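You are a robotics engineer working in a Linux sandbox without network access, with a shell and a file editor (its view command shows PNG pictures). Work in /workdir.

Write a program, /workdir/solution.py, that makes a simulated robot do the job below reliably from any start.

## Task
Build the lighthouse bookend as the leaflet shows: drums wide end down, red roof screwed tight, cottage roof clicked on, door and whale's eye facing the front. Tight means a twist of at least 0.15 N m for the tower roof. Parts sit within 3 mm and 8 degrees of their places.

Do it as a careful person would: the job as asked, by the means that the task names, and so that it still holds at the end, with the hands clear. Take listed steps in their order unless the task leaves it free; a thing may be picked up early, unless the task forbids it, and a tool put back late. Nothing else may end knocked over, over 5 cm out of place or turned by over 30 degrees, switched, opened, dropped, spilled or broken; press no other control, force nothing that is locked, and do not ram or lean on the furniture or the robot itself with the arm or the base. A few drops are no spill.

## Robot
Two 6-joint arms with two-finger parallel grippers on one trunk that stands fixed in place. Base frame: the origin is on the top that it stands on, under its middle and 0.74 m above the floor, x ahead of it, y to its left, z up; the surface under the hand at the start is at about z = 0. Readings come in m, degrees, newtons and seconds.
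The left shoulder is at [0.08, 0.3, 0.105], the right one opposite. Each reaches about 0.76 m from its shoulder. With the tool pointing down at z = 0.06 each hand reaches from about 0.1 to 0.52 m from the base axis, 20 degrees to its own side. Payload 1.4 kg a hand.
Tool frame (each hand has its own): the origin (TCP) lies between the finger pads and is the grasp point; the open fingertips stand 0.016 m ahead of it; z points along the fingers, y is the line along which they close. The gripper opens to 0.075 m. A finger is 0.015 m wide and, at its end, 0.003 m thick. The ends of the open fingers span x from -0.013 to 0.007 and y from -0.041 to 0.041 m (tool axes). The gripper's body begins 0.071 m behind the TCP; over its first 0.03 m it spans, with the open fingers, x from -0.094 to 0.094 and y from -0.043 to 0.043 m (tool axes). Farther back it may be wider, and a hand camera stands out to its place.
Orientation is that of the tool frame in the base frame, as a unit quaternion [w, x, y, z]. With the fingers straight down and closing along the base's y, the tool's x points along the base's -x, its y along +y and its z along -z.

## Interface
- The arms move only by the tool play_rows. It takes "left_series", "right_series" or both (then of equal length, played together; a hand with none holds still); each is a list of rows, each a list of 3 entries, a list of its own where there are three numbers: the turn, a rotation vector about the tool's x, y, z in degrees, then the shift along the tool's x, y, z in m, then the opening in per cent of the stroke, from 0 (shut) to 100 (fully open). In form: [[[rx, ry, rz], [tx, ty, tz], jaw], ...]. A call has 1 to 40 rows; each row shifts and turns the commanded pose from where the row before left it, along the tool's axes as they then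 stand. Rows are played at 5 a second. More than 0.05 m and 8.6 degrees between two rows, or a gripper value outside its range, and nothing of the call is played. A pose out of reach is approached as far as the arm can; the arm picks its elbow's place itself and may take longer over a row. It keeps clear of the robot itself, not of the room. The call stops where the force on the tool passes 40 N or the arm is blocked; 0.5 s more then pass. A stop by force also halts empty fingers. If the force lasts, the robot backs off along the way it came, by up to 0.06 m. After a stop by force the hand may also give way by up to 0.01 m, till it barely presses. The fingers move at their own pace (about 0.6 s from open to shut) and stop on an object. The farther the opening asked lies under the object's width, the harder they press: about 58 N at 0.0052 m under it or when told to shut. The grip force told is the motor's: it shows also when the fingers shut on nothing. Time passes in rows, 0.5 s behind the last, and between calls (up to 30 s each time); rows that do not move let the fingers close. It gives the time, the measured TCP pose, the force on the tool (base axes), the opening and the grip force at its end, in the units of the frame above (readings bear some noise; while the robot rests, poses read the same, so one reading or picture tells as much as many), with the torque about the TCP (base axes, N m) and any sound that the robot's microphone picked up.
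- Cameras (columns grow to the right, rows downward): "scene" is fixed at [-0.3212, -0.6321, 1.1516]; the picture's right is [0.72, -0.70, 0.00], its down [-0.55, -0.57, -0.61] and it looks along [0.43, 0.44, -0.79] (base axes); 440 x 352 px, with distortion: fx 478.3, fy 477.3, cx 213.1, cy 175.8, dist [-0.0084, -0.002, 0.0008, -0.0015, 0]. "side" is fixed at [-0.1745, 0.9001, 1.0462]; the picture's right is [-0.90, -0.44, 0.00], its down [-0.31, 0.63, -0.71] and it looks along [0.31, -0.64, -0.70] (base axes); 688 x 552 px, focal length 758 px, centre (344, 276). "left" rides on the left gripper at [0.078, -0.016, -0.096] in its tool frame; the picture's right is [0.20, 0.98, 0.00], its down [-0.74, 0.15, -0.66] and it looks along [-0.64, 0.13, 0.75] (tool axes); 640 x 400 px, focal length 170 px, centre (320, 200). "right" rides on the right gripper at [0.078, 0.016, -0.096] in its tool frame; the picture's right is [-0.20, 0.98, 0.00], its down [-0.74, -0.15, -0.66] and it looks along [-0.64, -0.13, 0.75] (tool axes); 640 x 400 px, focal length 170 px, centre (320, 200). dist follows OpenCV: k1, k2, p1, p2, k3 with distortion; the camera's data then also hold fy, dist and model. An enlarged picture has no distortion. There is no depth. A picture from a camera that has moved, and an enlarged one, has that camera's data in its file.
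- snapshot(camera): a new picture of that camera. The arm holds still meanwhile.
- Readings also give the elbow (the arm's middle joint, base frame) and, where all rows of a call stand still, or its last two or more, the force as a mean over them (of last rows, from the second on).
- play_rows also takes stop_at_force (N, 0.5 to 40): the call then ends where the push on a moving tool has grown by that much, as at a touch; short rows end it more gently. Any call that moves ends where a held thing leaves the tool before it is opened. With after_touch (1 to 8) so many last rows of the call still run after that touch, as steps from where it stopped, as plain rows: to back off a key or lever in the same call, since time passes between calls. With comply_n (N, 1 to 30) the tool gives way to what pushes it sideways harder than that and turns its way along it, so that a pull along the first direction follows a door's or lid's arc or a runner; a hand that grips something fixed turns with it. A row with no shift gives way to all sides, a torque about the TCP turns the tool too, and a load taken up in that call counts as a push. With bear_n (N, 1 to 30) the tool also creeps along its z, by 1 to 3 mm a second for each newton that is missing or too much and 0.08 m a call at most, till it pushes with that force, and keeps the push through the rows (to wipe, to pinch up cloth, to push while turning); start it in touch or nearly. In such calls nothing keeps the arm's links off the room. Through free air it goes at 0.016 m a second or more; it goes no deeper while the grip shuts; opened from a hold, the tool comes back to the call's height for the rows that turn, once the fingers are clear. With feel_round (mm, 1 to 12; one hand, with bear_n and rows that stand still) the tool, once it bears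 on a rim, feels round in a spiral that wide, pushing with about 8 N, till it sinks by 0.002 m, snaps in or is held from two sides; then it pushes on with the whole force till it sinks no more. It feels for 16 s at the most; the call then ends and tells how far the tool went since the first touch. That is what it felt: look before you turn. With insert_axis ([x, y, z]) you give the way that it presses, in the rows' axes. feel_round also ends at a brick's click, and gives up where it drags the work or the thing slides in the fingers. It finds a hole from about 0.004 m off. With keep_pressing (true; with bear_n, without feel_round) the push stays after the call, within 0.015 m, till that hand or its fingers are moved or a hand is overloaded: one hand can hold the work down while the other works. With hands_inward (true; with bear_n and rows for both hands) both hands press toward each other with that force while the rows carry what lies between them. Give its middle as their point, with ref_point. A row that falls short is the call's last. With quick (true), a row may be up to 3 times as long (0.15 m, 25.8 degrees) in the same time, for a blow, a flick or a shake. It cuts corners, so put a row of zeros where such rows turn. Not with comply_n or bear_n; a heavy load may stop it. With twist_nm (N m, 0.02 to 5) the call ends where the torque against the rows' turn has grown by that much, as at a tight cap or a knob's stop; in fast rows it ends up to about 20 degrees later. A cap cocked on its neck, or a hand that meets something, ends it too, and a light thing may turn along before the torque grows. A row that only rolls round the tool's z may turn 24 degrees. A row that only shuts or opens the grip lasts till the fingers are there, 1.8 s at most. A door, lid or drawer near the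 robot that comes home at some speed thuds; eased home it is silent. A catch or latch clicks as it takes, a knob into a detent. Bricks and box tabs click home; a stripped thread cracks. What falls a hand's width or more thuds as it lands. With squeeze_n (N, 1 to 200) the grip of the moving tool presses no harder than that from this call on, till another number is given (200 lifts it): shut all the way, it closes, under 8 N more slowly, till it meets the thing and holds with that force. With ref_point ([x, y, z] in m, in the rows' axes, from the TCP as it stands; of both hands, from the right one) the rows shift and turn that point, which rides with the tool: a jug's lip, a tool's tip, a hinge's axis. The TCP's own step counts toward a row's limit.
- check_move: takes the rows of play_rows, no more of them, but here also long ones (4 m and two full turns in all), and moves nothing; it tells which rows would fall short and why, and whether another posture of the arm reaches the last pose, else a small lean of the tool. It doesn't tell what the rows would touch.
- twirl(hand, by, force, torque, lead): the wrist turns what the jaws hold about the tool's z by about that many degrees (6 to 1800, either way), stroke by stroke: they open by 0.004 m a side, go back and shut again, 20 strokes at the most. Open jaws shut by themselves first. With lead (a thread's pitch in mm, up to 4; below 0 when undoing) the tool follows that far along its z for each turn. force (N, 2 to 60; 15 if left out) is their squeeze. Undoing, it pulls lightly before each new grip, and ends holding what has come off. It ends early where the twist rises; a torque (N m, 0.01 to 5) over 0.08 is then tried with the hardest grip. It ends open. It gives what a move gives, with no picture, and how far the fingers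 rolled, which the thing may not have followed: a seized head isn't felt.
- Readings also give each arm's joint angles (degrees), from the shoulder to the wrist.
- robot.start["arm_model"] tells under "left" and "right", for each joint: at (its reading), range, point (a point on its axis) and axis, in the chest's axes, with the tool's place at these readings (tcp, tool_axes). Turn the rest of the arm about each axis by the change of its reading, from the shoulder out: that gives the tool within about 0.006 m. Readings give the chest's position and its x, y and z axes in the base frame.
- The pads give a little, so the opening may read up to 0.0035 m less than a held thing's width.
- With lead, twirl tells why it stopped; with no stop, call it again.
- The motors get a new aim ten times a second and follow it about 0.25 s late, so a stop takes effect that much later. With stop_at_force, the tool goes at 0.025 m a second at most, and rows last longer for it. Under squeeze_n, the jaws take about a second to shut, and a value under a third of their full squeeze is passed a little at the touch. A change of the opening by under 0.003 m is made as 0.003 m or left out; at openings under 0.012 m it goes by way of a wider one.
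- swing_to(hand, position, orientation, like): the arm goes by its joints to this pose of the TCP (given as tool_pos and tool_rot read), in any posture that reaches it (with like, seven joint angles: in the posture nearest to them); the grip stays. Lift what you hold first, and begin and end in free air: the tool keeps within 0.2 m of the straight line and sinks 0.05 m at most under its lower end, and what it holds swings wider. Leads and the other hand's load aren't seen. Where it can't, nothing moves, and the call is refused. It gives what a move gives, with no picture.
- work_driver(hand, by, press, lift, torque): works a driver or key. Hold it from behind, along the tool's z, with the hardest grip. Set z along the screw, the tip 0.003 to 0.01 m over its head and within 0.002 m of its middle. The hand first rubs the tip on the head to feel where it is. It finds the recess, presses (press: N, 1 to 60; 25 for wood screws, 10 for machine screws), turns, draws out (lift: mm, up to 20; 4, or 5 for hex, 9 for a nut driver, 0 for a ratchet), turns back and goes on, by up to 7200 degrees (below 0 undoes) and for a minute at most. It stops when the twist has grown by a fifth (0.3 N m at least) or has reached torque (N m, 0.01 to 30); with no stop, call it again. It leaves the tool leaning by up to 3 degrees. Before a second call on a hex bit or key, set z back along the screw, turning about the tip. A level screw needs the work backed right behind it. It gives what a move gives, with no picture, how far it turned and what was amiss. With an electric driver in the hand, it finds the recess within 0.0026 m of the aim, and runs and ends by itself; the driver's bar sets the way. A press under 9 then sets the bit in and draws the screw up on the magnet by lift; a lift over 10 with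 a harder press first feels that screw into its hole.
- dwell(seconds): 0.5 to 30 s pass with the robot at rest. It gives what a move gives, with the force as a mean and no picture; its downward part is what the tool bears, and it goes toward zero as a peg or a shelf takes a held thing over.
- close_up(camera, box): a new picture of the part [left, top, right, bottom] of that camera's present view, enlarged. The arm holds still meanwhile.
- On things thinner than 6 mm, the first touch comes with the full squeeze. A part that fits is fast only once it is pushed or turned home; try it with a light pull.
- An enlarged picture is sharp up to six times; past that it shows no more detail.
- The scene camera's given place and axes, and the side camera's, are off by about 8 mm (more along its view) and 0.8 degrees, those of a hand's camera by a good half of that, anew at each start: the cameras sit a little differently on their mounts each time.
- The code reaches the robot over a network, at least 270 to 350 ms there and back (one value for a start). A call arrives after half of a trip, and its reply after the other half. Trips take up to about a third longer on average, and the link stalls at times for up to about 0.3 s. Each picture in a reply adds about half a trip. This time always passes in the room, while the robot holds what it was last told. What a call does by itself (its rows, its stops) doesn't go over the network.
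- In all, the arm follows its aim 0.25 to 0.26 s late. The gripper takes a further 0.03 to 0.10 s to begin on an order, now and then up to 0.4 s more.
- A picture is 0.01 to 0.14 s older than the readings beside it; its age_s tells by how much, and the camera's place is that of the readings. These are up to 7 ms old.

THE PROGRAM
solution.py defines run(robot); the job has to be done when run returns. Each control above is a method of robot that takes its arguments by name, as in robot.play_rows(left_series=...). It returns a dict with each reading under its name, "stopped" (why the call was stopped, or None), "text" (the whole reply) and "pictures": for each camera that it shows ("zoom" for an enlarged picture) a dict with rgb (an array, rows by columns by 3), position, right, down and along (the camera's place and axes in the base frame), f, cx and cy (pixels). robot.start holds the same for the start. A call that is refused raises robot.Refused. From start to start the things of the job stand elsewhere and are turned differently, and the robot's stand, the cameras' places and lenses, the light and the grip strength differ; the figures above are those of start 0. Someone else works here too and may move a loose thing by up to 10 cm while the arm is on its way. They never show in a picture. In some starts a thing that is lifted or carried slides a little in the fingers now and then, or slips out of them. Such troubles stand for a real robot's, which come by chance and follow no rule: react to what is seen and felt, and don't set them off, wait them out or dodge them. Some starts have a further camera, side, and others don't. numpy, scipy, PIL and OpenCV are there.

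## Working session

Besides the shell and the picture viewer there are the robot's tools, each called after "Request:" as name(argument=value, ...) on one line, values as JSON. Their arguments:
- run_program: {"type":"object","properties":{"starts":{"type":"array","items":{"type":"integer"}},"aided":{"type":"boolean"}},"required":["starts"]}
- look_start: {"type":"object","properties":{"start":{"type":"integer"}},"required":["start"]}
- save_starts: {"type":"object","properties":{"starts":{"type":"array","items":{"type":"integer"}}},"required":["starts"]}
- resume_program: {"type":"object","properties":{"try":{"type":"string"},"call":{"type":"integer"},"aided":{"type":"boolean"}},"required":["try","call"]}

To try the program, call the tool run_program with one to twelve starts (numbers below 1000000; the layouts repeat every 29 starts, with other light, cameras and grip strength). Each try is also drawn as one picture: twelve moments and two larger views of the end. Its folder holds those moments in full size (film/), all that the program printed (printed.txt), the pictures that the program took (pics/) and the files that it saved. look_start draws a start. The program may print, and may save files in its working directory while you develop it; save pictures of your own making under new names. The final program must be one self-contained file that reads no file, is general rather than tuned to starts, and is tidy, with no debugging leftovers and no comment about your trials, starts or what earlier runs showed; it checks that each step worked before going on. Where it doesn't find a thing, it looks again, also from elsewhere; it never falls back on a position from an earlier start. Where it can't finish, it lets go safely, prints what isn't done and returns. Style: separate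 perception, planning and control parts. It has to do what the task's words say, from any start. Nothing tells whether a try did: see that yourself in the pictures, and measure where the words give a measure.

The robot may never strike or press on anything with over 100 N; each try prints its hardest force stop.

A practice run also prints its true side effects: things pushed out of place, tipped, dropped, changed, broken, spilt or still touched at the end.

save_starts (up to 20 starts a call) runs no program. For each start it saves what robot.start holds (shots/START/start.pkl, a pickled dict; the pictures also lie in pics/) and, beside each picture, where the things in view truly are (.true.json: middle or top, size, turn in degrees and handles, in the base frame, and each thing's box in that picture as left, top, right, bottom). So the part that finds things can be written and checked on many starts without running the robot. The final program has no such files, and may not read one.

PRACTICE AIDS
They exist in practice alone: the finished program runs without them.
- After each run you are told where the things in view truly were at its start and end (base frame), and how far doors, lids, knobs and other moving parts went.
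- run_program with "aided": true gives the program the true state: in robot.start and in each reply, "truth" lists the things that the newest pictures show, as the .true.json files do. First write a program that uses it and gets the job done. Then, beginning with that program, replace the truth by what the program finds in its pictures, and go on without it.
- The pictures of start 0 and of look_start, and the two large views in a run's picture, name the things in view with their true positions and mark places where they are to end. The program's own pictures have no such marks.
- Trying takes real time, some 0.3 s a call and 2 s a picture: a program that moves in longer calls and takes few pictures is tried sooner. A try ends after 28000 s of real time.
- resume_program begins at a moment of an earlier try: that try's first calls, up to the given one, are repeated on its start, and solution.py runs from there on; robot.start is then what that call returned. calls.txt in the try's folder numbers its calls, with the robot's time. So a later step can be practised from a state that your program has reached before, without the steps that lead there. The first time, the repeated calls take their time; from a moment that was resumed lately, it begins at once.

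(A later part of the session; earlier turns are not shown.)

```bash
cd /workdir && cat src/job.py
```

```text
from arm import *
from collections import Counter
from itertools import islice

SURVEY = [(-50, 0), (-35, -90), (0, 0), (35, 90), (55, 0)]
SQUEEZE, FULL_SQUEEZE = 30, 200
TWIST = 0.28
MOST_GOES = 10


class Job:
    """Takes the steps of the leaflet one by one, and checks each."""

    def __init__(self, robot):
        self.robot = robot
        self.scene = Scene()
        self.planner = Planner(self.scene)
        self.arms = {hand: Arm(robot, hand, self.scene) for hand in HANDS}
        self.mounted = set()
        self.lost_at = {}
        self.attempt = None
        self.goes_in_hand = 0
        self.tight = False

    # Getting about

    def move(self, arm, goal):
        for route in islice(self.planner.routes(arm.hand, arm.joints, goal, arm.gap), 8):
            if arm.can_travel(route):
                return arm.travel(route)
        raise Setback('the arm finds no way')

    def park(self, arm):
        if np.abs(arm.joints - PARKED[arm.hand]).max() > 0.2:
            self.move(arm, PARKED[arm.hand])

    def go(self, arm, goal):
        """Takes the hand to a posture by a clear route; the other arm makes room first."""
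        for other in self.arms.values():
            if other is not arm:
                self.park(other)
        self.move(arm, goal)

    def approach(self, arm, T):
        """Goes to a pose. Near the base it first looks from above whether the base is still where it was."""
        goal, before = ik(arm.hand, T), self.scene.poses[BASE]
        if goal is None:
            raise Setback('a pose is out of reach')
        if np.linalg.norm(T[:2, 3] - before[:2, 3]) < 0.3 and T[2, 3] < ROD_TOP:
            self.go(arm, self.planner.overlook(arm.hand, goal))
            view = arm.view()
            if view.shows(inv(view.camera) @ before, DECK * UP):
                self.scene.find_base(view)
            if pose_gap(before, self.scene.poses[BASE]) > 0.015:
                return False
        self.go(arm, goal)
        return True

    # Looking

    def look_round(self, arm):
        """Looks for the base and all loose parts from where the hand is. Gives the base's fit, if it was seen."""
        scene, view = self.scene, arm.view()
        if arm.hand not in self.mounted and scene.calibrate_fingers(view):
            self.mounted.add(arm.hand)
        fit = scene.find_base(view)
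        log('survey', arm.hand, arm.hand in self.mounted, fit and fit.quality, np.degrees(arm.offsets))  # DEV
        if arm.hand in scene.calibrated:
            held = [part for part, _ in scene.held.values()]
            scene.find_parts(view, [part for part in PARTS if part not in scene.seated + held])
            scene.ground.see(view)
        return fit

    def survey(self):
        """Raises both hands and looks all over the table with each."""
        for arm in self.arms.values():
            heading = arm.joints[0]
            arm.line(pose(tool_rot(heading, 0.5), arm.tool[:3, 3] + rot_z(heading) @ [-0.03, 0, 0.12]), 0.02)
            arm.travel([PARKED[arm.hand]])
        for arm in self.arms.values():
            postures = survey_postures(arm.hand, SURVEY)
            spare = survey_postures(arm.hand, [(-75, 45), (-75, -45), (-25, 45), (-25, -45), (15, -45)])
            while postures:
                arm.travel([postures[0]])
                self.look_round(arm)
                if arm.hand in self.scene.calibrated:
                    postures.pop(0)
                elif spare:
                    postures = postures[1:2] + [spare.pop(0)] + postures[2:] + postures[:1]
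                else:
                    break
            arm.travel([PARKED[arm.hand]])
        log('found', np.array([self.scene.merit.get(p, 0) for p in PARTS]), len(self.scene.unsure))  # DEV
        if BASE not in self.scene.poses:
            raise Setback('the base is nowhere to be seen')

    def tour(self, postures):
        """Takes the empty hands to these postures in turn, and gives each arm as it has got there."""
        for hand, q in postures:
            arm = self.arms[hand]
            if hand not in self.scene.held:
                arm.jaw = 100.0
            try:
                self.go(arm, q)
            except Setback:
                continue
            yield arm

    def hunt(self, part, place=None):
        """Looks for a part or the base from more and more places, until it is found."""
        scene = self.scene
        log('HUNT', part.name, place)  # DEV
        near = [] if place is None else self.planner.vantages(place)[:4]
        for arm in self.tour(near * (part is not BASE) + [(hand, q) for hand in HANDS for q in survey_postures(hand, SURVEY)]):
            base = self.look_round(arm)
            if base if part is BASE else part in scene.poses and part not in scene.unsure:
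                return
        raise Setback(f'the {part.name} is nowhere to be seen')

    def measure(self, arm, part, turn):
        """Looks at the held part and the base in one picture. Gives the tool's pose that seats it, and how far off it is."""
        scene, view = self.scene, arm.view()
        picture = scene.see_held(view)
        if picture is None:
            raise Setback(f'the {part.name} is not seen in the fingers')
        fit = scene.find_base(view, [picture])
        keep('base', view.last, [(built_shape(tuple(scene.seated)), view.basefit.T)], view.own())  # DEV
        if fit is None:
            log('  no base', view.basefit.quality)  # DEV
            raise Setback('the base is not in sight')
        seat, grasp = view.camera @ fit.T @ part.seat, scene.held[arm.hand][1]
        miss = inv(seat) @ view.camera @ view.tool @ grasp
        turn = pose(rot_z(turn if part.turns else yaw_of(miss)))
        log('  aim', fit.quality, mm(miss @ inv(turn)), 'entry %.0f' % (threading_height(part) * 1e3), tru('base'), tru(part.name))  # DEV
        return seat @ turn @ inv(grasp), miss @ inv(turn)

    # Taking and setting down

    def hold_on(self, arm, part):
        if arm.gap < 0.6 * min(width for width in part.widths if width):
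            raise Setback(f'the {part.name} has slipped from the fingers')

    def come_over(self, part):
        """Brings a hand over the part and has a close look; plans anew where the part is not as it was. Gives the leg."""
        scene = self.scene
        for _ in range(6):
            if part not in scene.poses or part in scene.unsure:
                self.hunt(part, scene.poses[part][:3, 3] if part in scene.poses else self.lost_at.get(part))
            before, leg = scene.poses[part], self.planner.next_leg(part)
            if leg is None:
                self.lost_at[part] = before[:3, 3]
                scene.forget(part)
                raise Setback(f'the {part.name} cannot be reached')
            arm, grip = self.arms[leg.grasp.hand], grip_pose(part, *leg.grasp[1:])
            log('PICK', part.name, leg.grasp.hand, round(np.degrees(leg.grasp.lean)), leg.grasp.step, leg.cost)  # DEV
            self.attempt = (arm.hand, before @ grip)
            arm.jaw = 100 * opening(part, leg.grasp.step) / OPEN
            if not self.approach(arm, raised(before @ grip, LIFT)):
                continue
            view = arm.view()
            if not scene.find_again(part, view, 0.035):
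                self.lost_at[part] = before[:3, 3]
                scene.forget(part)
                scene.find_parts(view, [part])
                continue
            scene.ground.see(view)
            T, gap = scene.poses[part] @ grip, opening(part, leg.grasp.step)
            cost = self.planner.cost(self.planner.space_at(part, scene.poses[part], False), arm.hand, part, T, gap, False)
            if part not in scene.unsure and pose_gap(before, scene.poses[part]) < 0.04 and cost < leg.cost + 0.7:
                if arm.can_travel([ik(arm.hand, raised(T, height)) for height in (LIFT, LIFT / 2, 0.0)]):
                    return leg
                self.planner.failed.append((arm.hand, T))
        raise Setback(f'no hand gets over the {part.name}')

    def take(self, part, grasp):
        """Grips the part under the hand and lifts it."""
        scene, arm, grip = self.scene, self.arms[grasp.hand], grip_pose(part, *grasp[1:])
        clear = part.height - part.tips + 0.006
        for _ in range(3):
            before = scene.poses[part]
            arm.line(raised(before @ grip, clear), rest=1)
            if not scene.find_again(part, arm.view(), 0.008):
                raise Setback(f'the {part.name} is no longer under the hand')
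            if pose_gap(raised(scene.poses[part] @ grip, clear), arm.tool) < 0.006:
                break
        goal = scene.poses[part] @ grip
        arm.line(raised(goal, clear - 0.002))
        short = arm.settle(goal, 0.0013)
        log('  at part', short * 1e3, mm(inv(goal) @ arm.tool), np.array(arm.read('ft_force')))  # DEV
        if short > 0.006:
            raise Setback(f'the fingers do not get down beside the {part.name}')
        arm.grip(0, squeeze_n=SQUEEZE)
        log('  gripped', arm.gap * 1e3, arm.read('gripper_force'), mm(inv(goal) @ arm.tool))  # DEV
        if abs(arm.gap + 0.001 - part.width(grasp.step * STEP)) > 0.004:
            raise Setback(f'the fingers did not close on the {part.name} as they should')
        scene.held[arm.hand] = (part, inv(arm.tool) @ scene.poses[part])
        scene.forget(part)
        arm.line(raised(goal, LIFT), 0.008)
        self.hold_on(arm, part)
        if scene.see_held(arm.view()) is None:
            raise Setback(f'the {part.name} is not seen in the fingers')

    def let_go(self, arm, rise):
        """Opens the fingers a little and draws the hand straight up."""
        arm.grip(arm.gap + 0.011)
        self.scene.held.pop(arm.hand, None)
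        arm.rise(rise)

    def set_down(self, arm, part, goal):
        """Stands the held part on the table."""
        scene = self.scene
        self.attempt = (arm.hand, goal @ inv(scene.held[arm.hand][1]))
        if not self.approach(arm, raised(self.attempt[1], LIFT)):
            raise Setback('the base does not stay in its place')
        self.hold_on(arm, part)
        scene.see_held(arm.view())
        T = goal @ inv(scene.held[arm.hand][1])
        arm.line(raised(T, 0.015), 0.008)
        arm.line(raised(T, -0.004), 0.003, rest=1)
        arm.relax()
        self.hold_on(arm, part)
        place = arm.tool @ scene.held[arm.hand][1]
        log('  set down', mm(inv(goal) @ place))  # DEV
        self.let_go(arm, LIFT)
        scene.poses[part] = upright(*place[:3, 3], yaw_of(place) if part.turns else 0.0)
        scene.find_again(part, arm.view(), 0.015)

    # Building

    def come_to_seat(self, arm, part):
        """Brings the held part over its seat. Gives how it is turned there and the aim, or None where this grip won't do."""
        scene, entry = self.scene, threading_height(part)
        for _ in range(4):
            before, seat = scene.poses[BASE], self.planner.seat(part)
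            cost, goal = self.planner.best_turn(arm.hand, seat, arm.gap + 0.019, True)
            log('PUT', cost)  # DEV
            if cost == np.inf:
                return None
            self.attempt = (arm.hand, goal @ inv(scene.held[arm.hand][1]))
            if self.approach(arm, raised(self.attempt[1], entry + HOVER)):
                self.hold_on(arm, part)
                turn = yaw_of(inv(seat) @ goal)
                aim, _ = self.measure(arm, part, turn)
                if pose_gap(before, scene.poses[BASE]) < 0.02 and pose_gap(aim, self.attempt[1]) < 0.03:
                    return turn, aim
        raise Setback('the base does not stay in its place')

    def insert(self, arm, part, turn, aim):
        """Lowers the held part onto its seat; where it bears on a rim, lifts it, mends the aim and tries again."""
        entry, arm.clicks = threading_height(part), 0
        for attempt in range(4):
            arm.line(raised(aim, entry + 0.008), 0.005, rest=1)
            aim, _ = self.measure(arm, part, turn)
            arm.sink(pose(None, 0.0006 * attempt * rot_z(2.4 * attempt)[:, 0]) @ raised(aim, entry))
            if arm.tool[2, 3] > arm.aim[2, 3] + 0.002:
                arm.wiggle()
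            self.hold_on(arm, part)
            aim, miss = self.measure(arm, part, turn)
            if (self.push_home if part.turns else self.slide_down)(arm, part, turn, aim, miss):
                return
            arm.line(raised(arm.aim, aim[2, 3] + entry + 0.008 - arm.aim[2, 3]), 0.006)
        raise Setback(f'the {part.name} does not go onto its seat')

    def push_home(self, arm, part, turn, aim, miss):
        """Presses the whale, the cottage or its roof home, harder each time. Tells whether it went."""
        arm.grip(0, squeeze_n=FULL_SQUEEZE)
        for force in (6, 22, 28, 30) if part is COTTAGE_ROOF else (8, 16, 24):
            entered = miss[2, 3] < threading_height(part) - 0.002
            if not entered and (force > 10 or np.linalg.norm(miss[:2, 3]) > 0.0012):
                break
            if force > 10 or miss[2, 3] > 0.002:
                arm.press(force)
                aim, miss = self.measure(arm, part, turn)
            if miss[2, 3] < 0.0012 + 0.001 * bool(arm.clicks) and (arm.clicks or part is not COTTAGE_ROOF):
                return True
        return False

    def slide_down(self, arm, part, turn, aim, miss):
        """Takes a part of the tower down the rod as far as the hand can follow. Tells whether it is on the rod."""
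        sunk = threading_height(part) - miss[2, 3]
        if part is TOWER_ROOF:
            return sunk > 0.003 and np.linalg.norm(miss[:2, 3]) < 0.002
        if sunk < 0.0045:
            return False
        start = arm.tool[2, 3]
        arm.line(raised(aim, release_height(part, aim)), 0.005, rest=1)
        return start - arm.tool[2, 3] > min(0.008, start - arm.aim[2, 3] - 0.004)

    def sits(self, part, view):
        """Tells whether this view shows the part on its seat, the right way round."""
        off = self.scene.off_seat(part, view)
        if off is None:
            return False
        slack = 0.006 if part is TOWER_ROOF and not self.tight else 0.0022
        turned = part.turns and abs(yaw_of(off)) > 0.12
        return bool(np.linalg.norm(off[:2, 3]) < 0.0027 and -0.0025 < off[2, 3] < slack and off[2, 2] > 0.99 and not turned)

    def confirm(self, arm, part):
        """Checks, from several sides if need be, that a part that was let go sits on its seat."""
        sits = self.sits(part, arm.view())
        if part in RINGS:
            arm.rise(ROD_TOP + 0.025 - arm.aim[2, 3])
        place = self.planner.seat(part)[:3, 3]
        if not (sits or any(self.sits(part, other.view()) for other in self.tour(self.planner.vantages(place)[:4]))):
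            self.lost_at[part] = place
            raise Setback(f'the {part.name} is not on its seat')
        self.scene.seated.append(part)
        self.scene.set_base(self.scene.poses[BASE])

    def build_in(self, part):
        """One go at getting a part onto its seat, or onto a spot from which that can be done."""
        if not self.scene.held:
            leg, self.goes_in_hand = self.come_over(part), 0
            self.take(part, leg.grasp)
            if np.linalg.norm(leg.goal[:3, 3] - self.planner.seat(part)[:3, 3]) > 0.03:
                return self.set_down(self.arms[leg.grasp.hand], part, leg.goal)
        arm = self.arms[next(iter(self.scene.held))]
        self.goes_in_hand += 1
        plan = self.come_to_seat(arm, part) if self.goes_in_hand <= 2 else None
        if plan is None:
            return self.put_by(arm)
        self.insert(arm, part, *plan)
        self.let_go(arm, 0.03)
        self.confirm(arm, part)

    def put_by(self, arm):
        """Sets down what the hand holds on a free spot."""
        part, _ = self.scene.held[arm.hand]
        goal = self.planner.resting_place(arm.hand, arm.gap + 0.011)
        if goal is None:
            raise Setback(f'there is no place to set the {part.name} down')
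        self.set_down(arm, part, goal)

    def tighten(self):
        """Screws the roof down stroke by stroke, till it sits on the lantern and takes the twist twice running."""
        scene, part = self.scene, TOWER_ROOF
        cost, grasp, sweep = self.planner.stroke(self.planner.seat(part))
        log('SCREW', cost, grasp, np.degrees(sweep))  # DEV
        if cost == np.inf:
            raise Setback('no hand can turn the tower roof')
        arm, grip, before = self.arms[grasp.hand], grip_pose(part, *grasp[1:]), scene.poses[BASE]
        self.attempt = (arm.hand, self.planner.seat(part) @ grip)
        arm.jaw = 100 * opening(part, 0) / OPEN
        self.go(arm, ik(arm.hand, raised(self.attempt[1], HOVER + 0.01)))
        stops = 0
        for stroke in range(int(5 * 2 * np.pi / sweep) + 4):
            view = arm.view()
            off = scene.off_seat(part, view)
            if off is None or pose_gap(before, scene.poses[BASE]) > 0.02:
                raise Setback('the tower roof is not where it was')
            if stops >= 2:
                break
            axis = (view.camera @ view.base @ part.seat @ off)[:3, 3]
            goal = upright(*axis, yaw_of(self.planner.seat(part))) @ grip
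            if stroke == 0:
                arm.line(raised(goal, 0.03))
            arm.settle(goal, 0.0012)
            arm.grip(0, squeeze_n=FULL_SQUEEZE)
            if abs(arm.gap + 0.001 - part.width(0)) > 0.004:
                raise Setback('the fingers did not close on the tower roof as they should')
            start = arm.aim
            arm.line(raised(start, -0.002))
            free = arm.swivel(axis, -sweep, 0.09, twist_nm=TWIST)
            stops = stops + 1 if not free and 'torque' in str(arm.reply['stopped']) else 0
            turned = (yaw_of(start @ inv(arm.aim)) + 1) % (2 * np.pi) - 1
            log('  stroke', free, np.degrees(turned), np.array(arm.read('torque')), extra(arm.reply))  # DEV
            arm.grip(0.046)
            arm.swivel(axis, turned, 0.13)
        arm.rise(0.04)
        self.tight = stops >= 2 and off[2, 3] < 0.001
        if not self.tight:
            raise Setback('the tower roof is not tight')

    def review(self):
        """Looks over the island once more; a part that is no longer on its seat has to be put on again."""
        doubtful = [WHALE, COTTAGE, COTTAGE_ROOF]
        for arm in self.tour(self.planner.vantages(self.planner.seat(COTTAGE_ROOF)[:3, 3])[:6]):
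            view = arm.view()
            doubtful = [part for part in doubtful if not self.sits(part, view)]
            if not doubtful:
                return
        for part in doubtful:
            self.lost_at[part] = self.planner.seat(part)[:3, 3]
            self.scene.seated.remove(part)
            self.scene.forget(part)
        raise Setback(f'the {doubtful[0].name} is no longer on its seat')

    # Setbacks and the whole

    def withdraw(self):
        """Takes the hands out of the work, and finds out what they still hold."""
        scene = self.scene
        if self.attempt:
            self.planner.failed.append(self.attempt)
        self.attempt = None
        for arm in self.arms.values():
            part, _ = scene.held.get(arm.hand, (None, None))
            if part is None and arm.jaw == 0:
                arm.grip(arm.gap + 0.011)
            by_rod = np.linalg.norm(arm.tool[:2, 3] - self.planner.seat(TOWER_ROOF)[:2, 3]) < 0.05
            arm.rise((ROD_TOP + 0.035 if by_rod else 0.1) - arm.tool[2, 3])
            if part and arm.gap < 0.004:
                log('LOST', part.name, arm.gap, tru(part.name))  # DEV
                self.lost_at[part] = at_height(arm.tool[:2, 3], 0.0)
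                del scene.held[arm.hand]
                arm.grip(OPEN)

    def recover(self):
        """After a setback: withdraws, and makes sure of the base's place."""
        arm = self.arms[self.attempt[0] if self.attempt else 'left']
        self.withdraw()
        if self.scene.find_base(arm.view()) is None:
            self.hunt(BASE)

    def remaining(self):
        return [part for part in PARTS if part not in self.scene.seated]

    def work(self):
        """Does the next open step again and again, till all is done or one step has taken too many goes."""
        goes, set_back = Counter(), False
        while True:
            step = (self.remaining() + ['tighten'] * (not self.tight) + ['review'])[0]
            goes[step] += 1
            if goes[step] > MOST_GOES:
                raise Setback('a step has failed too often')
            try:
                if set_back:
                    self.recover()
                set_back = False
                if step == 'review':
                    return self.review()
                self.tighten() if step == 'tighten' else self.build_in(step)
            except (Setback, self.robot.Refused) as why:
                log('SETBACK', why)  # DEV
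                print('Setback:', why)
                set_back = True

    def finish(self):
        """Sets down what is still held and takes the hands clear."""
        for arm in self.arms.values():
            for _ in range(3 * (BASE in self.scene.poses)):
                try:
                    if self.attempt:
                        self.withdraw()
                    if arm.hand in self.scene.held:
                        self.put_by(arm)
                    self.park(arm)
                    break
                except (Setback, self.robot.Refused) as why:
                    print('Setback:', why)


def run(robot):
    robot = Spy(robot)  # DEV
    job = Job(robot)
    try:
        job.survey()
        job.work()
        job.attempt = None
    except (Setback, robot.Refused) as why:
        print('Stopped:', why)
    job.finish()
    undone = [f'the {part.name} is not in place' for part in job.remaining()] + ['the tower roof is not tight'] * (not job.tight)
    print('Not done: ' + '; '.join(undone) if undone else 'The bookend is built.')
```

```bash
cd /workdir && cat src/scene.py
```

```text
from calib import *
from log import *  # DEV
from scipy.ndimage import binary_fill_holes, binary_opening, distance_transform_edt, label

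CELL = 0.005
GROUND = np.stack(np.meshgrid(np.arange(-0.02, 0.7, CELL), np.arange(-0.66, 0.86, CELL), indexing='ij'), -1)


def spread(*sigmas):
    return np.diag(np.square(sigmas))


def at_height(xy, z):
    return np.concatenate([xy, np.broadcast_to(z, xy.shape[:-1])[..., None]], -1)


def best_fit(fits):
    return max(fits, key=lambda fit: fit.quality, default=Fit(np.eye(4)))


def merit_of(fit):
    """How much a sighting is worth: near ones count for more, and ones that tell which way round the part is."""
    return fit.quality - 0.6 * np.linalg.norm(fit.T[:3, 3]) - 0.3 * (not fit.sure)


def polish(fit_from, starts, shift, turn, enough=0.85):
    """The best fit from these starts and, failing a good one, from poses round the best."""
    best = Fit(starts[0]) if starts else Fit(np.eye(4))
    for T in starts:
        if best.quality < enough:
            best = best_fit([best, fit_from(T)])
    centre = best.T
    for k, angle in enumerate(np.array([0, 4, 2, 6, 1, 5, 3, 7]) * np.pi / 4):
        if shift and 0.25 < best.quality < enough:
            moved = centre @ upright(shift * np.cos(angle), shift * np.sin(angle), 0, turn * (k % 3 - 1))
            best = best_fit([best, fit_from(moved)])
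    return best


def door_side(T, picture, others):
    """The cottage's pose or that pose turned half round, whichever has the door where the picture shows it.

    Gives None where the picture shows neither long wall well enough to tell."""
    facing = T if inv(T)[1, 3] < 0 else T @ pose(rot_z(np.pi))
    marks = apply(facing, [(x, -0.016, z) for x in (-0.013, -0.002, 0.002, 0.013) for z in (0.013, 0.017)])
    uv = picture.project(marks)
    shown = picture.inside(uv) & (cast_all(others, unit(marks))[0] > np.linalg.norm(marks, axis=1))
    if shown.sum() < 4 or unit(marks.mean(0)) @ facing[:3, 1] < 0.17:
        return None
    white = picture.likeness(uv[shown], MAT['white']).mean()
    return facing if white < 0.3 else facing @ pose(rot_z(np.pi)) if white > 0.6 else None


class View:
    """What one hand's camera shows while the arm rests: the whole picture, and close-ups on demand."""

    def __init__(self, robot, hand, gap, scene):
        self.robot, self.hand, self.scene = robot, hand, scene
        self.fingers, self.base = finger_shape(round(gap / MM)), None
        data = robot.snapshot(camera=hand)['pictures'][hand]
        if hand not in scene.tints:
            scene.tints[hand] = table_tint(data['rgb'][:240, :, :3].astype(np.float32))
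        self.wide = self.picture(data)
        axes = Rotation.from_matrix(np.array([data['right'], data['down'], data['along']]).T).as_matrix()
        self.q = ik(hand, pose(axes, data['position']) @ inv(camera_mount(hand)))
        record(self, gap)  # DEV

    def picture(self, data):
        return Picture(data['rgb'][..., :3], data['f'], [data['cx'] - 0.5, data['cy'] - 0.5], self.scene.tints[self.hand])

    @property
    def camera(self):
        return self.scene.calibration.camera(self.hand, self.q)

    @property
    def tool(self):
        """The tool's pose in the camera."""
        return inv(self.scene.calibration.mount(self.hand))

    def shows(self, T, point, border=6):
        seen = apply(T, point)
        return bool(seen[2] > 0.03 and self.wide.inside(self.wide.project(seen), border))

    def zoom(self, seen, margin):
        """A close-up of these points (in the camera's axes) with a margin in metres round them."""
        uv = np.clip(self.wide.project(seen), 0, self.wide.size)
        span = np.ptp(uv, axis=0) + 2 * margin * self.wide.f / max(np.median(seen[:, 2]), 0.05)
        size = np.rint(self.wide.size * np.clip((span / self.wide.size).max(), 1 / 6, 1))
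        self.last = self.wide  # DEV
        if size[0] > 0.75 * self.wide.size[0]:
            return self.wide
        corner = np.clip(np.rint((uv.min(0) + uv.max(0) - size) / 2), 0, self.wide.size - size)
        box = [int(v) for v in (*corner, *(corner + size))]
        picture = self.picture(self.robot.close_up(camera=self.hand, box=box)['pictures']['zoom'])
        self.last = picture  # DEV
        return picture

    def own(self, but=()):
        """The fingers and what they hold, posed in the camera."""
        part, grasp = self.scene.held.get(self.hand, (None, None))
        return [(self.fingers, self.tool)] + ([(part.shape, self.tool @ grasp)] if part and part not in but else [])

    def others(self, but=(), near=None):
        """The fingers and the known things, posed in the camera; with `near`, only parts that lie close to that place."""
        back, things = inv(self.camera), self.own(but)
        for part, T in self.scene.poses.items():
            if part not in but and (near is None or part is BASE or np.linalg.norm(T[:2, 3] - near[:2]) < 0.1):
                things.append((part.shape, back @ T))
        return things


class Ground:
    """Which cells of the table top were seen bare, and which showed something that is no part of the kit."""

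    def __init__(self):
        self.votes = np.zeros((3, *GROUND.shape[:2]))

    def see(self, view):
        seen = apply(inv(view.camera), at_height(GROUND, 0.004))
        uv, far = view.wide.project(seen), np.linalg.norm(seen, axis=2)
        shown = view.wide.open_at(uv, view.wide.cover(view.others(), grow=3)) & (seen[..., 2] > 0.03)
        table, tray = (view.wide.likeness(uv[shown], MAT[name]) for name in ('table', 'tray'))
        self.votes[:, shown] += np.array([table, tray, 1 - np.maximum(table, tray)]) * (0.2 / far[shown]) ** 5

    def share(self, *kinds):
        return self.votes[list(kinds)].sum(0) / (self.votes.sum(0) + 1e-4)

    def trays(self):
        """The cells of the trays' floors, also under what stands on them."""
        floors, count = label(binary_opening(self.share(1) > 0.5, iterations=2))
        mask = np.zeros(floors.shape, np.uint8)
        for k in range(1, count + 1):
            cells = np.argwhere(floors == k)[:, ::-1]
            if len(cells) * CELL ** 2 > 0.03:
                corners = cv2.boxPoints(cv2.minAreaRect(cells.astype(np.float32)))
                cv2.fillConvexPoly(mask, np.rint(corners).astype(np.int32), 1)
        return mask > 0

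    def rims(self):
        """The cells just round the trays' floors."""
        outside = CELL * distance_transform_edt(~self.trays())
        return (outside > 0) & (outside < 0.008)

    def heights(self):
        """A guess at the height of the other things: narrow ones are low, wide ones rise like the leaflet."""
        taken = self.share(2) > 0.55
        depth = CELL * distance_transform_edt(binary_fill_holes(binary_opening(taken, iterations=4)) | taken)
        return np.where(taken | self.rims() | (depth > 0), np.clip(2.0 * (depth - 0.012) * (GROUND[..., 0] > 0.12), 0.014, 0.27), 0.0)

    def room(self):
        """For each cell, how far the bare, level ground reaches round it, and its height."""
        bare = (self.share(0, 1) > 0.5) & ~self.rims()
        return CELL * distance_transform_edt(bare), TRAY_FLOOR * self.trays()


class Scene:
    """What is known of the table top, and the ways of finding it out."""

    def __init__(self):
        self.calibration = Calibration()
        self.ground = Ground()
        self.tints = {}
        self.poses = {}
        self.merit = {}
        self.sightings = {}
        self.unsure = set()
        self.calibrated = set()
        self.held = {}
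        self.seated = []

    def set_base(self, T):
        self.poses[BASE] = T
        for part in self.seated:
            self.poses[part] = T @ part.seat

    def calibrate_fingers(self, view):
        """Finds where the camera sits on the hand from the fingers in its picture."""
        picture = view.zoom(apply(view.tool, [[0.006, -0.05, 0.016], [0.006, 0.05, 0.016], [0.006, 0, -0.035]]), 0.012)
        ahead = np.array([0, 0, 1.0])
        poses = [pose(None, ahead * d) @ view.tool for d in (-0.01, -0.005, 0, 0.005, 0.01)]
        fit = best_fit(fit_shape(view.fingers, view.tool, spread(*[0.004] * 3, *[0.006] * 3), [picture], 0.005, start=T)
                       for T in search(view.fingers, poses, picture, 0.016, ahead)[:3])
        return fit.found > 0.6 and self.calibration.see_fingers(view.hand, fit)

    def candidates(self, part, view, cover):
        """Places on the table at which the picture has the part's colour with bare ground round it, best first."""
        picture, back, level = view.wide, inv(view.camera), 0.003 + (DECK if part is BASE else part.height / 2)
        places = at_height(GROUND[::1 + (part is BASE), ::1 + (part is BASE)].reshape(-1, 2), level)
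        seen = apply(back, places)
        uv = picture.project(seen)
        keep = picture.open_at(uv, cover) & (seen[:, 2] > 0.03) & (np.linalg.norm(seen, axis=1) < 0.75)
        places = places[keep][picture.likeness(uv[keep], *part.colours) > 0.5]
        away = places - view.camera[:3, 3]
        circle = at_height(np.array([(np.cos(a), np.sin(a)) for a in np.arange(12) * np.pi / 6]), 0.0)
        inner, outer = {BASE: (0.035, 0.14), WHALE: (0.01, 0.05)}.get(part, (0.5 * part.radius, 1.3 * part.radius + 0.003))
        lean = at_height(away[:, :2] / -away[:, 2:] * min(part.height, 0.03) / 2, 0.0)
        stretch = (at_height(unit(away[:, :2]), 0.0) @ circle.T)[..., None] * lean[:, None]
        shares = []
        for ring, materials in ((places[:, None] + inner * circle, part.colours),
                                (places[:, None] + outer * circle + stretch, [MAT['table'], MAT['tray']])):
            uv = picture.project(apply(back, ring))
            shares.append(np.where(picture.open_at(uv, cover), picture.likeness(uv, *materials), 0.45).mean(1))
        score, found = shares[0] ** 2 * (0.2 + 0.8 * shares[1]), []
        while len(found) < 3 and len(score) and score.max() > 0.3:
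            found.append(places[score.argmax()])
            score[np.linalg.norm(places - found[-1], axis=1) < 1.2 * part.radius] = 0
        return found

    def fit_base(self, view, poses, reach, detail):
        """The best fit of the base, with what is built on it, within `reach` of these poses (in the camera)."""
        shape, rodless = built_shape(tuple(self.seated)), built_shape(tuple(self.seated), rod=False)
        others, doubt = view.others(but=[BASE, *self.seated]), self.calibration.doubt(view.hand, view.q)
        if reach > 0.02:
            poses = search(shape, poses, view.wide, reach, inv(view.camera)[:3, 2], view.own())[:3]
        pictures = [view.zoom(apply(T, BASE.shape.points), 0.02) for T in poses[:1]]

        def fit_from(T):
            carry = adjoint(inv(T))
            covariance = carry @ doubt @ carry.T + spread(0, 0, 6 * reach, reach, reach, 0)
            rough = fit_shape(rodless, T, covariance, pictures, min(reach, 0.016), others, finish=0.003).T
            return fit_shape(shape, T, covariance, pictures + detail, 0.003, others, start=rough)

        return polish(fit_from, poses, 0.009, 0.0, 0.78)

    def find_base(self, view, detail=()):
        """Looks for the base near its last place and, failing that, all over the picture. `detail` are close-ups."""
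        back, calibration = inv(view.camera), self.calibration
        fit = Fit(np.eye(4))
        if BASE in self.poses:
            for reach in (0.008, 0.04):
                if fit.quality < 0.7:
                    fit = best_fit([fit, self.fit_base(view, [back @ self.poses[BASE]], reach, list(detail))])
        if fit.quality < 0.7:
            for place in self.candidates(BASE, view, view.wide.cover(view.own()))[:2]:
                poses = [back @ upright(*place[:2], 0, yaw) for yaw in np.arange(30) * np.pi / 15]
                fit = best_fit([fit, self.fit_base(view, poses, 0.07, [])])
        world = view.camera @ fit.T
        view.basefit = fit  # DEV
        if fit.quality < 0.62 or fit.count < 80 or world[2, 2] < 0.98 or abs(world[2, 3]) > 0.06:
            return None
        if BASE not in self.poses or not calibration.see_base(view.hand, view.q, fit):
            if fit.quality < 0.72:
                return None
            log('  base put anew', BASE in self.poses and mm(inv(self.poses[BASE]) @ world))  # DEV
            calibration.put_base(world)
            calibration.see_base(view.hand, view.q, fit)
        self.calibrated.add(view.hand)
        view.base = fit.T
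        self.set_base(calibration.base())
        for part in self.sightings:
            self.poses[part] = self.place_of(part)
        return fit

    def fit_part(self, part, view, place, reach, yaws=None):
        """Fits a part that stands upright within `reach` of a place."""
        back, others = inv(view.camera), view.others(but=[part], near=place)
        if yaws is None or not part.turns:
            yaws = np.arange(24 // part.turns if part.turns else 1) * np.pi / 12
        poses = [back @ upright(*place, a) for a in yaws]
        picture = view.zoom(apply(poses[0], part.shape.points), reach + 0.005 * bool(part.turns))
        covariance = spread(0.03, 0.03, 0.3 if part.turns else 0.001, 0.02, 0.02, 0.015)

        def fit_from(T):
            fit = fit_shape(part.shape, T, covariance, [picture], 0.005, others)
            world = view.camera @ fit.T
            standing = abs(world[2, 3] - place[2]) < 0.007 + 0.04 * view.camera[2, 3] and world[2, 2] > 0.98
            return fit if standing else Fit(T)

        shapes = [part.shape, WHALE_IN_STAND] if part is WHALE else [part.shape]
        starts = [T for shape in shapes for T in search(shape, poses, picture, reach, back[:3, 2], others)[:3]]
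        near = np.linalg.norm(poses[0][:3, 3]) < 0.25
        fit = polish(fit_from, starts, 0.005 * near, 0.12 * bool(part.turns))
        if part is COTTAGE and fit.quality:
            turned = door_side(fit.T, picture, others)
            fit = fit_shape(part.shape, fit.T if turned is None else turned, covariance, [picture], 0.001, others)
            fit.sure = turned is not None
        keep('look ' + part.name, picture, [(part.shape, fit.T), (view.fingers, view.tool)]) if near else 0  # DEV
        return fit

    def note(self, part, view, fit):
        """Takes a sighting as the part's place, in the old one's stead."""
        T, world = fit.T, view.camera @ fit.T
        if part in self.poses and (part.turns == 2 or not fit.sure):
            change = inv(self.poses[part]) @ world
            T = T @ pose(rot_z(np.pi)) if change[0, 0] < 0 else T
            fit.sure |= part not in self.unsure and np.linalg.norm(change[:2, 3]) < 0.03 and abs(change[0, 0]) > 0.95
        self.unsure = self.unsure - {part} if fit.sure else self.unsure | {part}
        self.sightings[part], self.merit[part] = (view.hand, view.q, T), merit_of(fit)
        self.poses[part] = self.place_of(part)

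    def offer(self, part, view, fit):
        """Notes a sighting unless a better one is known for that part or for that spot."""
        place = (view.camera @ fit.T)[:2, 3]
        rivals = [other for other in self.sightings if other is not part and np.linalg.norm(self.poses[other][:2, 3] - place) < 0.02]
        if fit.quality >= 0.5 and all(self.merit.get(other, -1) < merit_of(fit) for other in [part, *rivals]):
            for other in rivals:
                self.forget(other)
            self.note(part, view, fit)

    def place_of(self, part):
        """Where a sighting puts the part. From afar its size tells the distance less well than the table's plane."""
        hand, q, T = self.sightings[part]
        camera = self.calibration.camera(hand, q)
        eye, middle = camera[:3, 3], apply(camera @ T, part.middle)
        if np.linalg.norm(T[:3, 3]) > 0.25:
            middle = eye + (middle - eye) * (eye[2] - 0.004 - part.middle[2]) / (eye[2] - middle[2])
        return upright(*(middle - part.middle), yaw_of(camera @ T) if part.turns else 0.0)

    def forget(self, part):
        for record in (self.poses, self.merit, self.sightings):
            record.pop(part, None)

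    def find_again(self, part, view, reach):
        """Looks closely for a part where it was last seen. Tells whether it is there."""
        P = self.poses[part]
        fit = self.fit_part(part, view, P[:3, 3], reach, yaw_of(P) + np.array([0, -0.25, 0.25]))
        if fit.quality < 0.75 and part.turns:
            fit = best_fit([fit, self.fit_part(part, view, P[:3, 3], reach)])
        log('  look', part.name, fit.quality, fit.sure, mm(inv(P) @ view.camera @ fit.T), tru(part.name))  # DEV
        if fit.quality > 0.6:
            self.note(part, view, fit)
        return fit.quality > 0.6

    def fit_near(self, part, view, T):
        """Fits a part that lies about at T in the camera, or has slid from there. Gives the fit and the close-up."""
        picture, others = view.zoom(apply(T, part.shape.points), 0.014), view.others(but=[part])
        covariance = spread(0.08, 0.08, 0.08 if part.turns else 0.001, 0.005, 0.005, 0.005)
        fits = [fit_shape(part.shape, T, covariance, [picture], reach, others) for reach in (0.001, 0.004)]
        for wide in (1, 2):
            if max(fit.match for fit in fits) < (0.92 if wide == 1 else 0.55):
                steps, pinch = wide * np.arange(-12, 13), T[:3, :3].T @ view.tool[:3, 1]
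                shifts = np.array([(x, 0, z) for x in steps for z in steps]) * 0.00075 @ view.tool[:3, :3].T
                poses = [T @ pose(None, part.middle) @ pose(rot(0.04 * step * pinch)) @ pose(None, -part.middle) for step in steps[5:-5]]
                fits += [fit_shape(part.shape, start, covariance, [picture], 0.001 * wide, others)
                         for start in comb(part.shape, poses, shifts, picture, others)[:4]]
        fit = max(fits, key=lambda fit: fit.match)
        keep('near ' + part.name, picture, [(part.shape, fit.T), (view.fingers, view.tool)])  # DEV
        log('  near', part.name, fit.match, fit.colour, mm(inv(T) @ fit.T))  # DEV
        return fit, picture

    def off_seat(self, part, view):
        """How far a part that should be on its seat is off it, or None where this view doesn't show it there."""
        if view.base is None:
            self.find_base(view)
        if view.base is None or not view.shows(view.base @ part.seat, part.middle):
            log('  SEAT not shown', part.name, view.basefit.quality)  # DEV
            return None
        seat = view.base @ part.seat
        fit, picture = self.fit_near(part, view, seat)
        turned = door_side(fit.T, picture, view.others(but=[part])) if part is COTTAGE else None
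        log('  SEAT', part.name, view.basefit.quality, fit.quality, mm(inv(seat) @ fit.T), tru(part.name))  # DEV
        return inv(seat) @ (fit.T if turned is None else turned) if fit.quality > 0.55 else None

    def see_held(self, view):
        """Measures how the part lies in the fingers. Gives the close-up, or None where it doesn't show the part."""
        part, grasp = self.held[view.hand]
        fit, picture = self.fit_near(part, view, view.tool @ grasp)
        if fit.match < 0.5:
            return None
        self.held[view.hand] = (part, inv(view.tool) @ fit.T)
        return picture

    def find_parts(self, view, parts):
        """Looks for these parts all over the picture."""
        cover = view.wide.cover(view.others(but=PARTS))
        for part in parts:
            for place in self.candidates(part, view, cover):
                far = np.linalg.norm(place - view.camera[:3, 3])
                taken = [other for other, T in self.poses.items()
                         if np.linalg.norm(T[:2, 3] - place[:2]) < 0.02 and self.merit.get(other, 0) > 0.45]
                if not taken and self.merit.get(part, -1) < min(0.45, 0.75 - 0.6 * far):
                    reach = 0.03 if part is WHALE else 0.015
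                    self.offer(part, view, self.fit_part(part, view, np.array([*place[:2], 0.004]), reach))
```

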